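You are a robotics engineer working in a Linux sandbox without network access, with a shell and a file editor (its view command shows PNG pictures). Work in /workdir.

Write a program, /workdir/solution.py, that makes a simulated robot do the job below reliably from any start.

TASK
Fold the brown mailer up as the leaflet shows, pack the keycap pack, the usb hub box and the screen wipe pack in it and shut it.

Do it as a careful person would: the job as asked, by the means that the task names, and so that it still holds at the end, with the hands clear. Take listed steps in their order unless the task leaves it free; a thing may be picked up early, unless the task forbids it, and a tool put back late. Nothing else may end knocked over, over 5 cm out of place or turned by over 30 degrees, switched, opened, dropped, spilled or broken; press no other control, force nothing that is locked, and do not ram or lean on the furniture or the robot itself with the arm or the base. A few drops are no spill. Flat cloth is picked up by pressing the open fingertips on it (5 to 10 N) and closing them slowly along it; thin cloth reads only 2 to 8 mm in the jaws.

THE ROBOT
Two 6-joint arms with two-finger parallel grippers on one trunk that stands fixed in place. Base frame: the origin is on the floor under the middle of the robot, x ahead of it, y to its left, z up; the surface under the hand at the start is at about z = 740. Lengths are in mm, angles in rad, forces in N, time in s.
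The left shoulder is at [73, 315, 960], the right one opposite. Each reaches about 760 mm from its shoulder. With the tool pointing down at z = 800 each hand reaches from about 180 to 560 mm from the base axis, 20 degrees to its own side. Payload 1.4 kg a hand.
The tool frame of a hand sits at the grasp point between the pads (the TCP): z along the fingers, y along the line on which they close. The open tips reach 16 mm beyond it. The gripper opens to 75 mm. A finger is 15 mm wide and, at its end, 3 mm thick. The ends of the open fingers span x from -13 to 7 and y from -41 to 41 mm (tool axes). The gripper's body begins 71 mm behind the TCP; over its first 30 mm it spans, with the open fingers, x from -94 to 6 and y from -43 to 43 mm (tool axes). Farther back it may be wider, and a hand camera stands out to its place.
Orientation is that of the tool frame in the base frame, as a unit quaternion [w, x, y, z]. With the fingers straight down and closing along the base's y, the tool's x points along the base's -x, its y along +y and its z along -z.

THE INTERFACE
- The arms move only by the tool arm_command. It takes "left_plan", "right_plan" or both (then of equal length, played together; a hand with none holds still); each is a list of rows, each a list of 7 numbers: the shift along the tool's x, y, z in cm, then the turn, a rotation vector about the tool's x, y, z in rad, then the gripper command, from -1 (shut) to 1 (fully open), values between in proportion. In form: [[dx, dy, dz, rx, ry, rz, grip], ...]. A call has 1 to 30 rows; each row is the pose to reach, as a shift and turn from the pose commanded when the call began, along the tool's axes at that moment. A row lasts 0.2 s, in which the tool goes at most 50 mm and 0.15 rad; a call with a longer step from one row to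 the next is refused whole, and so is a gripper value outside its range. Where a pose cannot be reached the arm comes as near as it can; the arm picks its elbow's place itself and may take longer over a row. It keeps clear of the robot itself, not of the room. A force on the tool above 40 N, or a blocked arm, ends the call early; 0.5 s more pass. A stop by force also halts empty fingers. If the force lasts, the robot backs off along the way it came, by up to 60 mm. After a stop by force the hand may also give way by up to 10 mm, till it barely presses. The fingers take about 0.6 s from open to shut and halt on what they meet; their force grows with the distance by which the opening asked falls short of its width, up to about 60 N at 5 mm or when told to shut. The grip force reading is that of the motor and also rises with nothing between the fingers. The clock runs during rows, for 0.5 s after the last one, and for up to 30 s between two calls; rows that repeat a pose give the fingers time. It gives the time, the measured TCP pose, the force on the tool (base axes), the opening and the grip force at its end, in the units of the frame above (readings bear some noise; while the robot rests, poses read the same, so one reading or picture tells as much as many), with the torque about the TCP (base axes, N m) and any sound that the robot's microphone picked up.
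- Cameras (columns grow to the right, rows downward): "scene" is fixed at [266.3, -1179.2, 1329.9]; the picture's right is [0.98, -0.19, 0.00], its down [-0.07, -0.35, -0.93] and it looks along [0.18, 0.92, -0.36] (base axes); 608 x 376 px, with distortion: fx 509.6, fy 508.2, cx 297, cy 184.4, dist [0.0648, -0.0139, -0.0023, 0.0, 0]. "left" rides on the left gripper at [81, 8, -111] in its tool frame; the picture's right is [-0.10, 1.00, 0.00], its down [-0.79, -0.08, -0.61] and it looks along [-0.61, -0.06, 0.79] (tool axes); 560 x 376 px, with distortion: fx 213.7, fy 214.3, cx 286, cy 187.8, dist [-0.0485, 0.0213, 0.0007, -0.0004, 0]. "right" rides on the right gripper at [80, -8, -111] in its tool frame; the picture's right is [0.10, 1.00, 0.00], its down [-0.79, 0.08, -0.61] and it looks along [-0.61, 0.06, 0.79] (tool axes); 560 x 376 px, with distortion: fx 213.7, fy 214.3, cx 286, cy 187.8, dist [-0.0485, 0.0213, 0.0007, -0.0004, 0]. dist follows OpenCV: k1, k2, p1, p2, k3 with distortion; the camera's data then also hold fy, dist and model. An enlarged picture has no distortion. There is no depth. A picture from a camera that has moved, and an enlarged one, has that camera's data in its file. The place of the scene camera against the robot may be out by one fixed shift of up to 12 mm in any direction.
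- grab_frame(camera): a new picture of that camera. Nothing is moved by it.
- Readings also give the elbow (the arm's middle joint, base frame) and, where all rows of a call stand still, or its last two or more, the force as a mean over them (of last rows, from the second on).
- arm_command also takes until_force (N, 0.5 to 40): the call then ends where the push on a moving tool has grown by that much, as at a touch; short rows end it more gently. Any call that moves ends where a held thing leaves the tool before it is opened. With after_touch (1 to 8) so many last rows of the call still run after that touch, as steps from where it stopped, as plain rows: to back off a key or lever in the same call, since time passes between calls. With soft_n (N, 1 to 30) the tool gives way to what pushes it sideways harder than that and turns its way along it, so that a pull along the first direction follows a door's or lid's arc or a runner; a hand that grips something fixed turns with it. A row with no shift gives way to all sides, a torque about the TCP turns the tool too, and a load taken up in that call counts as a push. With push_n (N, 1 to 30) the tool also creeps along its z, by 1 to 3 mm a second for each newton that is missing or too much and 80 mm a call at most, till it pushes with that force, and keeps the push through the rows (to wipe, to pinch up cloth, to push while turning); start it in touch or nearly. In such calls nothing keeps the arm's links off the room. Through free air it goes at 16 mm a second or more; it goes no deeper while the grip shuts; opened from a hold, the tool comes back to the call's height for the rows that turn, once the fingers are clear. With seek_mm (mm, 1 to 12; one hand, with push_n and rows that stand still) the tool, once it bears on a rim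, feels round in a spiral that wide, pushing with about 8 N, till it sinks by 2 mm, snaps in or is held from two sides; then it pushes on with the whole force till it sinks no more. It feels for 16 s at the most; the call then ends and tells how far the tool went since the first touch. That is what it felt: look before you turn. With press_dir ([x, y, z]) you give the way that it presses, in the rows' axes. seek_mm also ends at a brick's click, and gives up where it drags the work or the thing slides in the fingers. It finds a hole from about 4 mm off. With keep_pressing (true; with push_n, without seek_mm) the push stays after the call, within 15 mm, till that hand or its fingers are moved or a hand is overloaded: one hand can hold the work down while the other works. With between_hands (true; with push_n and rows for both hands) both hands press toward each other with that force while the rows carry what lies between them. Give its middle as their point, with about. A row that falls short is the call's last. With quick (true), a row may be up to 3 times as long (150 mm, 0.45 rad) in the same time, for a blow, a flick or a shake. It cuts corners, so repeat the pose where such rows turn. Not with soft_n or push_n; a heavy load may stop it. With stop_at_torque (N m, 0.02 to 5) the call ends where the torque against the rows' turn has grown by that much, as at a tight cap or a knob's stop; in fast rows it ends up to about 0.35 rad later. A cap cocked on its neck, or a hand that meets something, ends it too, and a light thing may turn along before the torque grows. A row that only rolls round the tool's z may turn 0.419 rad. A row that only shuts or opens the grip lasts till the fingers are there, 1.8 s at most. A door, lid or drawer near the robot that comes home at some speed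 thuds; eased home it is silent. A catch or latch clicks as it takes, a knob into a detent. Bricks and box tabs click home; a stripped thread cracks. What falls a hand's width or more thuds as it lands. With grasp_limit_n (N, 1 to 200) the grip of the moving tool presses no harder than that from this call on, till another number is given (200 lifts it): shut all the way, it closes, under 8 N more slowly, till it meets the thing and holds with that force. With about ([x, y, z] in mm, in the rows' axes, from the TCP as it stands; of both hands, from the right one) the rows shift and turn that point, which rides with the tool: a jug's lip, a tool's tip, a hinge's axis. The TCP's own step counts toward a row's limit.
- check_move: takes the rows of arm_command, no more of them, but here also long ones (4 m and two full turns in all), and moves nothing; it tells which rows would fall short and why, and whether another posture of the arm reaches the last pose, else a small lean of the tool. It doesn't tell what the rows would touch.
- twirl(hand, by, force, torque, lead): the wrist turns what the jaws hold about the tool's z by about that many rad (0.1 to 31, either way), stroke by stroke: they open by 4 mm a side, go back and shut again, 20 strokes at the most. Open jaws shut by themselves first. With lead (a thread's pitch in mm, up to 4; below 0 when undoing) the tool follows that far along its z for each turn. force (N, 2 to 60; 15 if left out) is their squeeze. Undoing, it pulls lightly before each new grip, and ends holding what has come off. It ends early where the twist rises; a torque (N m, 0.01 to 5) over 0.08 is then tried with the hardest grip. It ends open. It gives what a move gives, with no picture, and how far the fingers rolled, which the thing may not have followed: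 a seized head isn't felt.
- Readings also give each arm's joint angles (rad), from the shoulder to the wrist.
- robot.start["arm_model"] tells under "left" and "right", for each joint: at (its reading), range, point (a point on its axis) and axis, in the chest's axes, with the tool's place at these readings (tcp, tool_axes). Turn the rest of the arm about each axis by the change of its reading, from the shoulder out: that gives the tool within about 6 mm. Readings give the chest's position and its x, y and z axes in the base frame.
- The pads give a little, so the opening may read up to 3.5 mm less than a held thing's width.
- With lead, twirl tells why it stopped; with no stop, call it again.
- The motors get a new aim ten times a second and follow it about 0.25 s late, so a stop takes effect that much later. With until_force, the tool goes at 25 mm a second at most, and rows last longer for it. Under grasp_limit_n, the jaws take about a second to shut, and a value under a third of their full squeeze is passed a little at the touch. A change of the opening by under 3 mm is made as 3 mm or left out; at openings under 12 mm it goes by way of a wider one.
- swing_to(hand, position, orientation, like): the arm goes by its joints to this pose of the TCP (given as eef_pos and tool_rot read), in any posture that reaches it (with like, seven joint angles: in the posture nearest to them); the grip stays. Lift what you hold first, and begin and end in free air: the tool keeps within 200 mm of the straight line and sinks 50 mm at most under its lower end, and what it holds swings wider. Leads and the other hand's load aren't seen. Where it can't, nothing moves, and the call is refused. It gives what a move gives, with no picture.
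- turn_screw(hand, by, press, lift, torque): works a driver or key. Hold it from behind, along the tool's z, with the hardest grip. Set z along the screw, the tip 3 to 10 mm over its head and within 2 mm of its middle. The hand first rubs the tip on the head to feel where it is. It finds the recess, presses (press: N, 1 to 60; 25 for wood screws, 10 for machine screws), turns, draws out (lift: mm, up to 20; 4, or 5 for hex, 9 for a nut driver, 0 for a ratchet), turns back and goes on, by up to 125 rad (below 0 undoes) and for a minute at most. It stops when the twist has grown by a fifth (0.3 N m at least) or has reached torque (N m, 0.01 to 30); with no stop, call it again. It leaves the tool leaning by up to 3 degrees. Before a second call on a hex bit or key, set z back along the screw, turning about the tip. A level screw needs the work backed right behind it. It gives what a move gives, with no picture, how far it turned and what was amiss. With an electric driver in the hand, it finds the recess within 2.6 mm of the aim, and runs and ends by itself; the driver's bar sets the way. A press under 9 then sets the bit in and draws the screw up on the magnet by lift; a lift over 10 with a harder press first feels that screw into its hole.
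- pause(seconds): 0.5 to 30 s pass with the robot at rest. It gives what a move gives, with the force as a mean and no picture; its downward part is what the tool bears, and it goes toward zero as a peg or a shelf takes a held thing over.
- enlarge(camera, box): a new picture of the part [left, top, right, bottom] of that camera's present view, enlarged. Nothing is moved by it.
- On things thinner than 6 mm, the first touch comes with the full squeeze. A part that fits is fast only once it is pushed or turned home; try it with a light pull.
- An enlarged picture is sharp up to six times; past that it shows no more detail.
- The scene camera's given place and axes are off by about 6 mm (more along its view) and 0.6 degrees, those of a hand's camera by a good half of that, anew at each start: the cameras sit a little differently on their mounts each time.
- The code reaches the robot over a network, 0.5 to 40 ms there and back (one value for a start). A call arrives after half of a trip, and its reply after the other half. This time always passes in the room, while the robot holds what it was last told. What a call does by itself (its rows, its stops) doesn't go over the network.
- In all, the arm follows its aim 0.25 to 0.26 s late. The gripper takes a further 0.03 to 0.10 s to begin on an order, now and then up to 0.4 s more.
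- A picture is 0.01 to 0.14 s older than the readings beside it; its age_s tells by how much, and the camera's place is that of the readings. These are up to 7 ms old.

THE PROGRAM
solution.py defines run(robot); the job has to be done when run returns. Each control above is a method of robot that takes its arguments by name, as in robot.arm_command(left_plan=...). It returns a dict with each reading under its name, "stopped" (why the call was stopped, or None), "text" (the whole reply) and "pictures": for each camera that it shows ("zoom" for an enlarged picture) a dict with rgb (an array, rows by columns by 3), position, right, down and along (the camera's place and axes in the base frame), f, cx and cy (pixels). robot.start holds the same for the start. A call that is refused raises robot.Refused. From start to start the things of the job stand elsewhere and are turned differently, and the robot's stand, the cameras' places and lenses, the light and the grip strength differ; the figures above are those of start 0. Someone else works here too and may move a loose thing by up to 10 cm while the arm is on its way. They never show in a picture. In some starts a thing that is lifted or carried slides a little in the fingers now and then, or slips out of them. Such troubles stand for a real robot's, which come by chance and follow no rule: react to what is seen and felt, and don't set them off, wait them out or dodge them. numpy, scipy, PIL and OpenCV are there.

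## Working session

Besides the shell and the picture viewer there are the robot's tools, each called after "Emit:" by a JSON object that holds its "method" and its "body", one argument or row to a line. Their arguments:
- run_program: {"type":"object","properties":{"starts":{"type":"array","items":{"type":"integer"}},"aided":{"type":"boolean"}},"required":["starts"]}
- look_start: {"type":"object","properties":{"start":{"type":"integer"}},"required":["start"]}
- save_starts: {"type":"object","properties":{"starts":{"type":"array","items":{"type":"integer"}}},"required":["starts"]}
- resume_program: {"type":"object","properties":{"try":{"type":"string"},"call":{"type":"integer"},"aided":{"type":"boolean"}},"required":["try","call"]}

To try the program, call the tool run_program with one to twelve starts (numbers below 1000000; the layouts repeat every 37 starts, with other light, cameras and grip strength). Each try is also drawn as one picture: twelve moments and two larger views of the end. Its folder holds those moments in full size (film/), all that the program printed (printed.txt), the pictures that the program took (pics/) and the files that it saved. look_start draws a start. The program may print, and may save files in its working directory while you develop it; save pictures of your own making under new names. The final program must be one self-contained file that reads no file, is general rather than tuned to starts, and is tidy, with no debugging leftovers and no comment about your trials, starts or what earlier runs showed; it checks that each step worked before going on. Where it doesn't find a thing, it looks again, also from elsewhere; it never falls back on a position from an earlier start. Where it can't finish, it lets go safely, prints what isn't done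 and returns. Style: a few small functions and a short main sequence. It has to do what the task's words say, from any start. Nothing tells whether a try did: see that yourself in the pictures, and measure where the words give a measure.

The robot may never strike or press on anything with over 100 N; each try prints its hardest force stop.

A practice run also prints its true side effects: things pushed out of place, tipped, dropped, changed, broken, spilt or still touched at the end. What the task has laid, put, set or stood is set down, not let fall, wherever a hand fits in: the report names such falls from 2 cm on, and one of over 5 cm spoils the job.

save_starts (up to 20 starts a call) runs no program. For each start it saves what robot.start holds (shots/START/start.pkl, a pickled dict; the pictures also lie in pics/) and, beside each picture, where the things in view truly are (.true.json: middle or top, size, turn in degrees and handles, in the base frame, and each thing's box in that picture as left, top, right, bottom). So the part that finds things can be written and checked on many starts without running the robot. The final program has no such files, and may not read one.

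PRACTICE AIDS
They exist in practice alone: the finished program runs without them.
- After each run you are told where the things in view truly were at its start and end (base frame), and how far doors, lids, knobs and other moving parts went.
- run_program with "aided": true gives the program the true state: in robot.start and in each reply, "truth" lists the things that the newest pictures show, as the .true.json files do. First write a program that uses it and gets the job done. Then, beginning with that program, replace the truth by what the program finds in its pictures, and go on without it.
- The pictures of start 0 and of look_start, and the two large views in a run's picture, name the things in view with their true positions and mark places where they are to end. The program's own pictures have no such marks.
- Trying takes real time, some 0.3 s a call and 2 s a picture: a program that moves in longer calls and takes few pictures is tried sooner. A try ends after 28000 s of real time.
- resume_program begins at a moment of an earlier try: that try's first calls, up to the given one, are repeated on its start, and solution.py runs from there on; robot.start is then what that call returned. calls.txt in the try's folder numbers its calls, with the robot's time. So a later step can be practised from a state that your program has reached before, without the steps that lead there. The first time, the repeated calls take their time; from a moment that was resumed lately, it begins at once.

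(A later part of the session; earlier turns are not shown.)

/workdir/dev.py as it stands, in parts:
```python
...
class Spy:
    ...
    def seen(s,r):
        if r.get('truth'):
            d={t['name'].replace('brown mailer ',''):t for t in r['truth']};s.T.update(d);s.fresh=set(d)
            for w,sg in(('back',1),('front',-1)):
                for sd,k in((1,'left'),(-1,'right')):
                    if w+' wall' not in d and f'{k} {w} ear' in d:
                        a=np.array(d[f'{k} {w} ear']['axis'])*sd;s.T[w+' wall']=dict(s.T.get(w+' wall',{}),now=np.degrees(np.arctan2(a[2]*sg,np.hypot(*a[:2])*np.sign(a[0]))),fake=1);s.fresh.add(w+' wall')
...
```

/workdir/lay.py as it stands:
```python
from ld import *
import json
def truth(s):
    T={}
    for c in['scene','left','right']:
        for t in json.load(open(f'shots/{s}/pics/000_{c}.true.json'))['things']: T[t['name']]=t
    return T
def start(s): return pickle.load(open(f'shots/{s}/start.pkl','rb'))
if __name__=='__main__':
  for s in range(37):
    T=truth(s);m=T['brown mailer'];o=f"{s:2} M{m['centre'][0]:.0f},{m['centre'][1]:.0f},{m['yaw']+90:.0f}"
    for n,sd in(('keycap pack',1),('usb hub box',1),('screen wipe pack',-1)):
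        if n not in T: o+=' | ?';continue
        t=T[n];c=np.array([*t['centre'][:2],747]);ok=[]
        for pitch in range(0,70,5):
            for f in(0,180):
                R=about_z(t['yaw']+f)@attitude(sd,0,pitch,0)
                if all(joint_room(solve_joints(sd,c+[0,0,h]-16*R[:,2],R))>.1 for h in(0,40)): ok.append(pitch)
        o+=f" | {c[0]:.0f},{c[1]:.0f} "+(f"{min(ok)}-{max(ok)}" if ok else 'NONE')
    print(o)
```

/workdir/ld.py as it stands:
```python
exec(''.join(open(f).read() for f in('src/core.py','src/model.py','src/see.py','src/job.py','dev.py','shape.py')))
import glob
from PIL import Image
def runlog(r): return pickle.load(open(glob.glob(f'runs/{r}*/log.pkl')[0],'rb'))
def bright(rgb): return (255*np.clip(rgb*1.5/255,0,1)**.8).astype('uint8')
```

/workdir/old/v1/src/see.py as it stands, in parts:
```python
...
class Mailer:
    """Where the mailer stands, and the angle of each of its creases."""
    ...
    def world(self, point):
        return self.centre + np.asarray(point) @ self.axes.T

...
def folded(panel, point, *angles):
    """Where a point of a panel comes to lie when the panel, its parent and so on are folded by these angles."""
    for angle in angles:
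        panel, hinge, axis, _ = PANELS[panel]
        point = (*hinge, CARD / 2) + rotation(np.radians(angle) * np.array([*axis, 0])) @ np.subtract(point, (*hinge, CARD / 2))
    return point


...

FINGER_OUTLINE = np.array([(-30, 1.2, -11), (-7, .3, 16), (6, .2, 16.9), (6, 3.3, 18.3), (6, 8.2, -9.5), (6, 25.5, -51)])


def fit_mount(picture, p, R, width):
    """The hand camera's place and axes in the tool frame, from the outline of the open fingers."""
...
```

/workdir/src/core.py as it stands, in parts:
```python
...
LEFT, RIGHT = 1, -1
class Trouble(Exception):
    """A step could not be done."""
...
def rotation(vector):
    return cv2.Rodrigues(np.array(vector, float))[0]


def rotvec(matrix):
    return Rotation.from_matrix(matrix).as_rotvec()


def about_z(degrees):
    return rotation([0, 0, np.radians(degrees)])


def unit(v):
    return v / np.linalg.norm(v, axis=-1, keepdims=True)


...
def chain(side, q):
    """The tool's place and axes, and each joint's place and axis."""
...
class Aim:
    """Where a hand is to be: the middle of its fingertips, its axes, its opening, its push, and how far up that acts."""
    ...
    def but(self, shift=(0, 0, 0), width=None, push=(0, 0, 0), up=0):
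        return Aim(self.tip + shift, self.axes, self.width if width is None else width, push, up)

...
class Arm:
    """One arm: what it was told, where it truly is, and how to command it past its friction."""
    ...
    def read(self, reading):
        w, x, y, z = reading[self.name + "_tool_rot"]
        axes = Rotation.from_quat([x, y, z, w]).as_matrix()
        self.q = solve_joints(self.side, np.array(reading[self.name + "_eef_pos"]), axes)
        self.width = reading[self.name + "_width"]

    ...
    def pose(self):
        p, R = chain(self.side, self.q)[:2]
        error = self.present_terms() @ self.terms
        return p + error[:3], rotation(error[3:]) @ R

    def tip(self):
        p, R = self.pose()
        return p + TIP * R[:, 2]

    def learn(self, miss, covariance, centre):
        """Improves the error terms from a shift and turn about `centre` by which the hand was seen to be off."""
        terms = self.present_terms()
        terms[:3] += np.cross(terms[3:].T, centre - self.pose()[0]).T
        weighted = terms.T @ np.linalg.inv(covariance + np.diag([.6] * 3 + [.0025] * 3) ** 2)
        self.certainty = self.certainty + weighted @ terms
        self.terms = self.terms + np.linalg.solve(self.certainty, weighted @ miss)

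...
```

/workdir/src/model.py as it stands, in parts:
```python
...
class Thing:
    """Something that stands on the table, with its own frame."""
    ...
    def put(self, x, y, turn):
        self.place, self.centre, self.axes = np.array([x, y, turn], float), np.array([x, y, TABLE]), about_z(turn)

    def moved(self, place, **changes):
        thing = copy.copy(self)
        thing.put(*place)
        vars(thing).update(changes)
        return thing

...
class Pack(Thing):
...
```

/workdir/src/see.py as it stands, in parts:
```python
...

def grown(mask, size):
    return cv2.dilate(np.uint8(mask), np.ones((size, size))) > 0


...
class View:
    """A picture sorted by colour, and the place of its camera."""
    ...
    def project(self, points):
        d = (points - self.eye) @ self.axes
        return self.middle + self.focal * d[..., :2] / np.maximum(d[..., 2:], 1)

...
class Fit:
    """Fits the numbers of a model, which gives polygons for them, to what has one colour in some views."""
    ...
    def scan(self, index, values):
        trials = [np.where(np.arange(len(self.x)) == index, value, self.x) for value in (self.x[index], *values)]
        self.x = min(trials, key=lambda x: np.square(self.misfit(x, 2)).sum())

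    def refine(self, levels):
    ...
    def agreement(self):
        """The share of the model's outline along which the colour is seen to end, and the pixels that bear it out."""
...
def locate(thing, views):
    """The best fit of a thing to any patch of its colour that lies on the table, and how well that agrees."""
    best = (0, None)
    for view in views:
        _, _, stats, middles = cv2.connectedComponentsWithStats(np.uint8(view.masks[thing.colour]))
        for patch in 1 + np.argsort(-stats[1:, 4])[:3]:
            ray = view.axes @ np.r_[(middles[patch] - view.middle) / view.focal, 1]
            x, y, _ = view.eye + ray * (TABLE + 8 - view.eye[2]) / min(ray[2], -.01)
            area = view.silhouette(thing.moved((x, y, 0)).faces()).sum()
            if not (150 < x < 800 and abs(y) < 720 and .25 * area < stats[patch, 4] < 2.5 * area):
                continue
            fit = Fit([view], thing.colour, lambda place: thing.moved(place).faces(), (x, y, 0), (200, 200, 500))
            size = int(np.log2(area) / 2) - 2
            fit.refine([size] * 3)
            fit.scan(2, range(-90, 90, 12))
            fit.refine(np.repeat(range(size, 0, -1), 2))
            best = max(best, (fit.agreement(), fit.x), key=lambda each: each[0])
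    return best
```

```bash
cd /workdir && cat > src/job.py <<'EOF'


# ------------------------------------------------------- hands and eyes

LOOKOUT = (-30, 150, 200), (75, 35, 0)
FRONT_LOOKOUT = (-75, 70, 190), (20, 35, 0)
LOW_LOOKOUT = (-20, 180, 130), (85, 50, 0)
BENCH = Thing(360, 0, 0)  # where both hands reach best


def attitude(side, yaw, pitch, roll, tilt=0):
    """Tool axes: camera turned outward by yaw; wrist leant to the camera by pitch, sideways by roll, to the robot by tilt."""
    lean = rotation(np.radians([-side * roll, 0, 0])) @ rotation(np.radians([0, -pitch, 0]))
    return rotation(np.radians([0, -tilt, 0])) @ about_z(-side * yaw) @ lean @ np.diag([-1.0, 1, -1])


class Hand(Arm):
    """An arm with its camera, led in the frame of the mailer."""

    def __init__(self, job, side, reading):
        super().__init__(side, reading)
        self.job, self.mounts = job, []

    @property
    def other(self):
        return self.job.hand(-self.side)

    def at(self, point, angles, width=0, push=(0, 0, 0), finger=0, frame=None):
        """An aim with v counted toward the hand's own side; `finger` puts one fingertip at the point."""
        frame, own = frame or self.job.mailer, np.array([1, self.side, 1])
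        axes = frame.axes @ attitude(self.side, *angles)
        return Aim(frame.world(own * point) - finger * self.side * width / 2 * axes[:, 1], axes, width,
                   frame.axes @ (own * push))

    def go(self, *aims, step=8, **options):
        return self.job.go({self: aims}, step, **options)

    def travel(self, *aims):
        self.job.travel({self: aims})

    def follow(self, *aims, **options):
        self.job.follow({self: aims}, **options)

    def look(self, *creases, place=LOOKOUT):
        self.job.look(*creases, hands=[self], place=place)

    def view(self):
        picture = self.job.robot.grab_frame(camera=self.name)["pictures"][self.name]
        if self.width > 70 and len(self.mounts) < 3:
            self.mounts.append(fit_mount(picture, *chain(self.side, self.q)[:2], self.width))
        view, mount, (p, R) = View(picture), np.median(self.mounts, 0), self.pose()
        view.eye, view.axes = p + R @ mount[:3], R @ rotation(mount[3:])
        return view

    def calibrate(self):
        """Learns how the hand differs from its readings, from how the flat blank appears to it."""
        view, blank, scale = self.view(), self.job.mailer, np.repeat([1, .01], 3)
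        centre = blank.world((50, 0, 0))
        faces = [face - centre for face in blank.faces()]
        fit = Fit([view], "brown", lambda x: [centre - x[:3] + face @ rotation(x[3:] * scale[3:]) for face in faces],
                  np.zeros(6), np.repeat([40, 10], 3))
        fit.refine((4, 4, 3, 3, 2, 2, 1, 1, 1))
        if fit.agreement() > .85:
            self.learn(fit.x * scale, fit.covariance * np.outer(scale, scale), centre)

    @contextmanager
    def holding(self, point, angles, push, opening=0, width=0):
        """Holds the mailer down while the other hand, which first looks where it then stands, works on it."""
        hold = self.at(point, angles, width, push)
        self.travel(hold.but((0, 0, 50), opening))
        self.follow(hold.but((0, 0, 25), opening), hold.but((0, 0, 8), opening), step=10, most=5)
        self.go(hold.but(width=opening), *[hold.but()] * 3, *[hold.but(push=(0, 0, push[2] * k)) for k in (.4, 1)], hold)
        self.other.look()
        if np.linalg.norm(self.at(point, angles).tip - hold.tip) > 15:
            raise Trouble("the mailer moved")
        yield
        self.go(hold.but(), *[hold.but(width=opening)] * 2, hold.but((0, 0, 50), opening), step=10)


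class Job(Body):
    """The hands, and the things as they were last seen."""

    def __init__(self, robot):
        super().__init__(robot, [Hand(self, side, robot.start) for side in (LEFT, RIGHT)])
        self.mailer = Mailer()
        self.packs = [Pack("screen wipe pack", "blue", 75, 50, 16), Pack("keycap pack", "yellow", 70, 45, 18),
                      Pack("usb hub box", "green", 90, 40, 18)]

    def hand(self, side):
        return self.arms[int(side < 0)]

    def search(self, *things):
        """Finds the things anywhere on the table, looking from one place after another."""
        for place in (((-90, 280, 220), (10, 15, 0)), ((-60, 160, 220), (50, 15, 0)), ((-80, 430, 220), (-10, 5, 0)),
                      ((30, 300, 200), (0, 25, 0))):
            self.travel({hand: [hand.at(*place, 75, frame=BENCH)] for hand in self.arms})
            views = [hand.view() for hand in self.arms]
            things = [thing for thing in things if not locate(thing, views)]
            if things:
                views = [View(self.robot.grab_frame(camera="scene")["pictures"]["scene"])]
                things = [thing for thing in things if not locate(thing, views)]
            if not things:
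                return
        raise Trouble(f"the {things[0].name} is not to be seen")

    def look(self, *creases, hands=(), place=LOOKOUT):
        """Sees anew where the mailer stands, how its walls and lid lean, and how far these creases are folded."""
        hands, mailer, folds = hands or self.arms, self.mailer, self.mailer.folds
        self.travel({hand: [hand.at(*place)] for hand in hands})
        views = [hand.view() for hand in hands]
        spreads = {name: .5 if folds["inner", LEFT] > 80 else 5 for name in ("front", "back") if folds[name] > 5}
        spreads.update({name: 4 for name, before in (("lid", "back"), ("tuck", "tuck")) if folds[before] > 30})
        spreads.update(dict.fromkeys(creases, 20))
        for reach, levels in ((5, (3, 2)), (80, (5, 5, 4, 4, 4, 3, 3, 2))):
            fit = Fit(views, "brown", lambda x: mailer.moved(x[:3], folds={**folds, **dict(zip(spreads, x[3:]))}).faces(),
                      [*mailer.place, *map(folds.get, spreads)], [reach, reach, reach / 2, *spreads.values()])
            for some in (levels, (2, 1, 1)):
                for name in creases:
                    fit.scan(3 + list(spreads).index(name), range(-28, 120, 7))
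                fit.refine(some)
            if fit.agreement() > .75:
                mailer.put(*fit.x[:3])
                return folds.update(zip(spreads, fit.x[3:]))
        raise Trouble("the mailer does not look as expected")


# ------------------------------------------------------------ making room

def survey(job):
    """Finds the things, and lets each hand learn on the flat blank where it truly is."""
    job.search(job.mailer)
    for place in (((-20, 190, 200), (45, 15, 0)), ((20, 230, 130), (90, 25, 0)), ((-70, 130, 130), (0, 20, 15)),
                  ((30, 150, 110), (110, 10, -10)), LOOKOUT):
        job.travel({hand: [hand.at(*place, 75, frame=BENCH)] for hand in job.arms})
        for hand in job.arms:
            hand.calibrate()
    job.look()
    job.search(*job.packs)
    xs = np.vstack(job.mailer.faces())[:, 0]
    _, y, turn = job.mailer.place
    job.table_edge, job.table_middle = xs.min(), y
    job.site = np.array([max(BENCH.place[0], xs.min() + 62), 0, 0])
    job.first_site = np.clip((xs.max() - 290, y, turn), (280, 0, 0), (job.site[0], 130, 20))


def slide(job, thing, goal, presses):
    """Slides a thing to a place under the fingertips; `presses` gives each hand's point on it and its axes."""
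    def ways(shares, lift=0, force=0):
        return {hand: [Aim(thing.moved(thing.place + (goal - thing.place) * share).world(point) + (0, 0, lift), axes, 0,
                           (0, 0, -force)) for share in shares] for hand, (point, axes) in presses.items()}
    job.travel(ways([0], 50))
    job.follow(ways([0, 0], 8), step=12)
    job.go(ways([0], 0))
    count = int(np.linalg.norm((goal - thing.place) * (1, 1, 2.2)) / 25) + 2
    job.follow(ways([*np.linspace(0, 1, count), 1, 1], 0, 6), most=(25, 25, 0))
    for hand in presses:
        hand.trim[:] = 0
    job.go({hand: [Aim(hand.tip() + (0, 0, lift), hand.aim.axes) for lift in (0, 40)] for hand in presses})
    thing.put(*goal)


def place_mailer(job, goal):
    for _ in range(4):
        job.look()
        if (abs(goal - job.mailer.place) < (12, 12, 3)).all():
            return
        slide(job, job.mailer, goal, {hand: ((0, 125 * hand.side, 6), attitude(hand.side, 70, 28, 0)) for hand in job.arms})
    raise Trouble("the mailer does not slide")
EOF
python3 - <<'EOF'
s=open('src/see.py').read()
s=s.replace('''    """The best fit of a thing to any patch of its colour that lies on the table, and how well that agrees."""
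    best = (0, None)''','''    """Puts the thing where it best fits a patch of its colour on the table; tells whether there is one."""
    best = least = .7''')
s=s.replace('''            best = max(best, (fit.agreement(), fit.x), key=lambda each: each[0])
    return best
''','''            if fit.agreement() > best:
                best = fit.agreement()
                thing.put(*fit.x)
    return best > least


def fit_mount(picture, p, R, width):
    """The hand camera's place and turn in the tool frame, from the outline of the open fingers."""
    view = View(picture)
    eye, axes = R.T @ (view.eye - p), R.T @ view.axes
    outline = FINGER_OUTLINE + [0, width / 2, 0]
    shares = [np.linspace(*s) for s in ((.1, .8, 6), (.15, .7, 5), (.4, .6, 5), (.15, .85, 8), (.1, .7, 10))]
    rim = np.array([(a + (b - a) * s, unit(b - a)) for a, b, some in zip(outline, outline[1:], shares) for s in some])
    points, along = np.vstack([rim, rim * [1, -1, 1]]).transpose(1, 0, 2)

    def pixels(nudge, where=points):
        view.eye, view.axes = eye + nudge[:3], rotation(nudge[3:] / 200) @ axes
        return view.project(where)
    nudge = np.zeros(6)
    for reach in (10, 6, 3, 2):
        out = unit((pixels(nudge, points + along / 5) - pixels(nudge))[:, ::-1] * np.repeat([(1, -1), (-1, 1)], len(rim), 0))
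        found, rise = steepest_rise(np.log(view.grey + 8) * 50 if reach > 2 else view.grey, pixels(nudge), out, reach)
        nudge = least_squares(lambda x: np.r_[((pixels(x) - found) * out).sum(1)[rise > 6], x[:3] / 10, x[3:] / 4.7],
                              nudge, loss="cauchy", f_scale=max(.5, reach / 5)).x
    return np.r_[eye + nudge[:3], rotvec(rotation(nudge[3:] / 200) @ axes)]


def steepest_rise(image, pixels, ways, reach):
    """Where the image rises most steeply within `reach` pixels along each way, and by how much."""
    steps = np.arange(-reach - 1, reach + 1.01, .25)
    values = map_coordinates(image.T, (pixels + steps[:, None, None] * ways).T, order=1, mode="nearest")
    rises, steps = values[:, 8:] - values[:, :-8], steps[4:-4]
    best = rises.max(1)
    weights = np.clip(rises - .6 * best[:, None], 0, None) * (abs(steps - steps[rises.argmax(1), None]) < 2) + 1e-9
    offsets = weights @ steps / weights.sum(1)
    return pixels + offsets[:, None] * ways, best * (abs(offsets) < reach - .3)
''')
s=s.replace('''def grown(mask''','''FINGER_OUTLINE = np.array([(-30, 1.2, -11), (-7, .3, 16), (6, .2, 16.9), (6, 3.3, 18.3), (6, 8.2, -9.5), (6, 25.5, -51)])


def grown(mask''',1)
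open('src/see.py','w').write(s)
EOF
cat > t9.py <<'EOF'
from lay import *
o={}
exec(''.join(open('old/v1/src/'+f).read() for f in('core.py','see.py')),o)
E=[];M=[]
for s in range(37):
    st=start(s)
    for sd in(1,-1):
        a=Arm(sd,st);args=(st['pictures'][a.name],*chain(sd,a.q)[:2],a.width);m=fit_mount(*args);e,A=o['fit_mount'](*args)
        E.append(np.r_[m[:3]-e,1000*rotvec(rotation(m[3:])@A.T)]);v=View(args[0]);R=args[2];M.append(np.r_[m[:3]-R.T@(v.eye-args[1]),1000*rotvec(rotation(m[3:])@(R.T@v.axes).T)])
E=np.array(E);M=np.array(M);print(np.median(E,0),E.std(0),abs(E).max(0),np.argsort(-abs(E).max(1))[:3],np.sort(abs(E).max(1))[-4:]);print(M.mean(0),M.std(0),abs(M).max(0))
EOF
python3 t9.py
```

```text
[-0.   0.  -0.1 -0.   0.7  0. ] [0.  0.  0.  0.2 0.1 0.3] [0.1 0.2 0.1 0.5 1.  1.1] [46 27 26] [0.9 1.  1.  1.1]
[-0.3 -0.5  0.  -1.5  1.4  0.6] [2.6 1.8 3.7 4.1 4.5 4.7] [ 6.   4.6  8.4 10.4 11.5 19.5]
```

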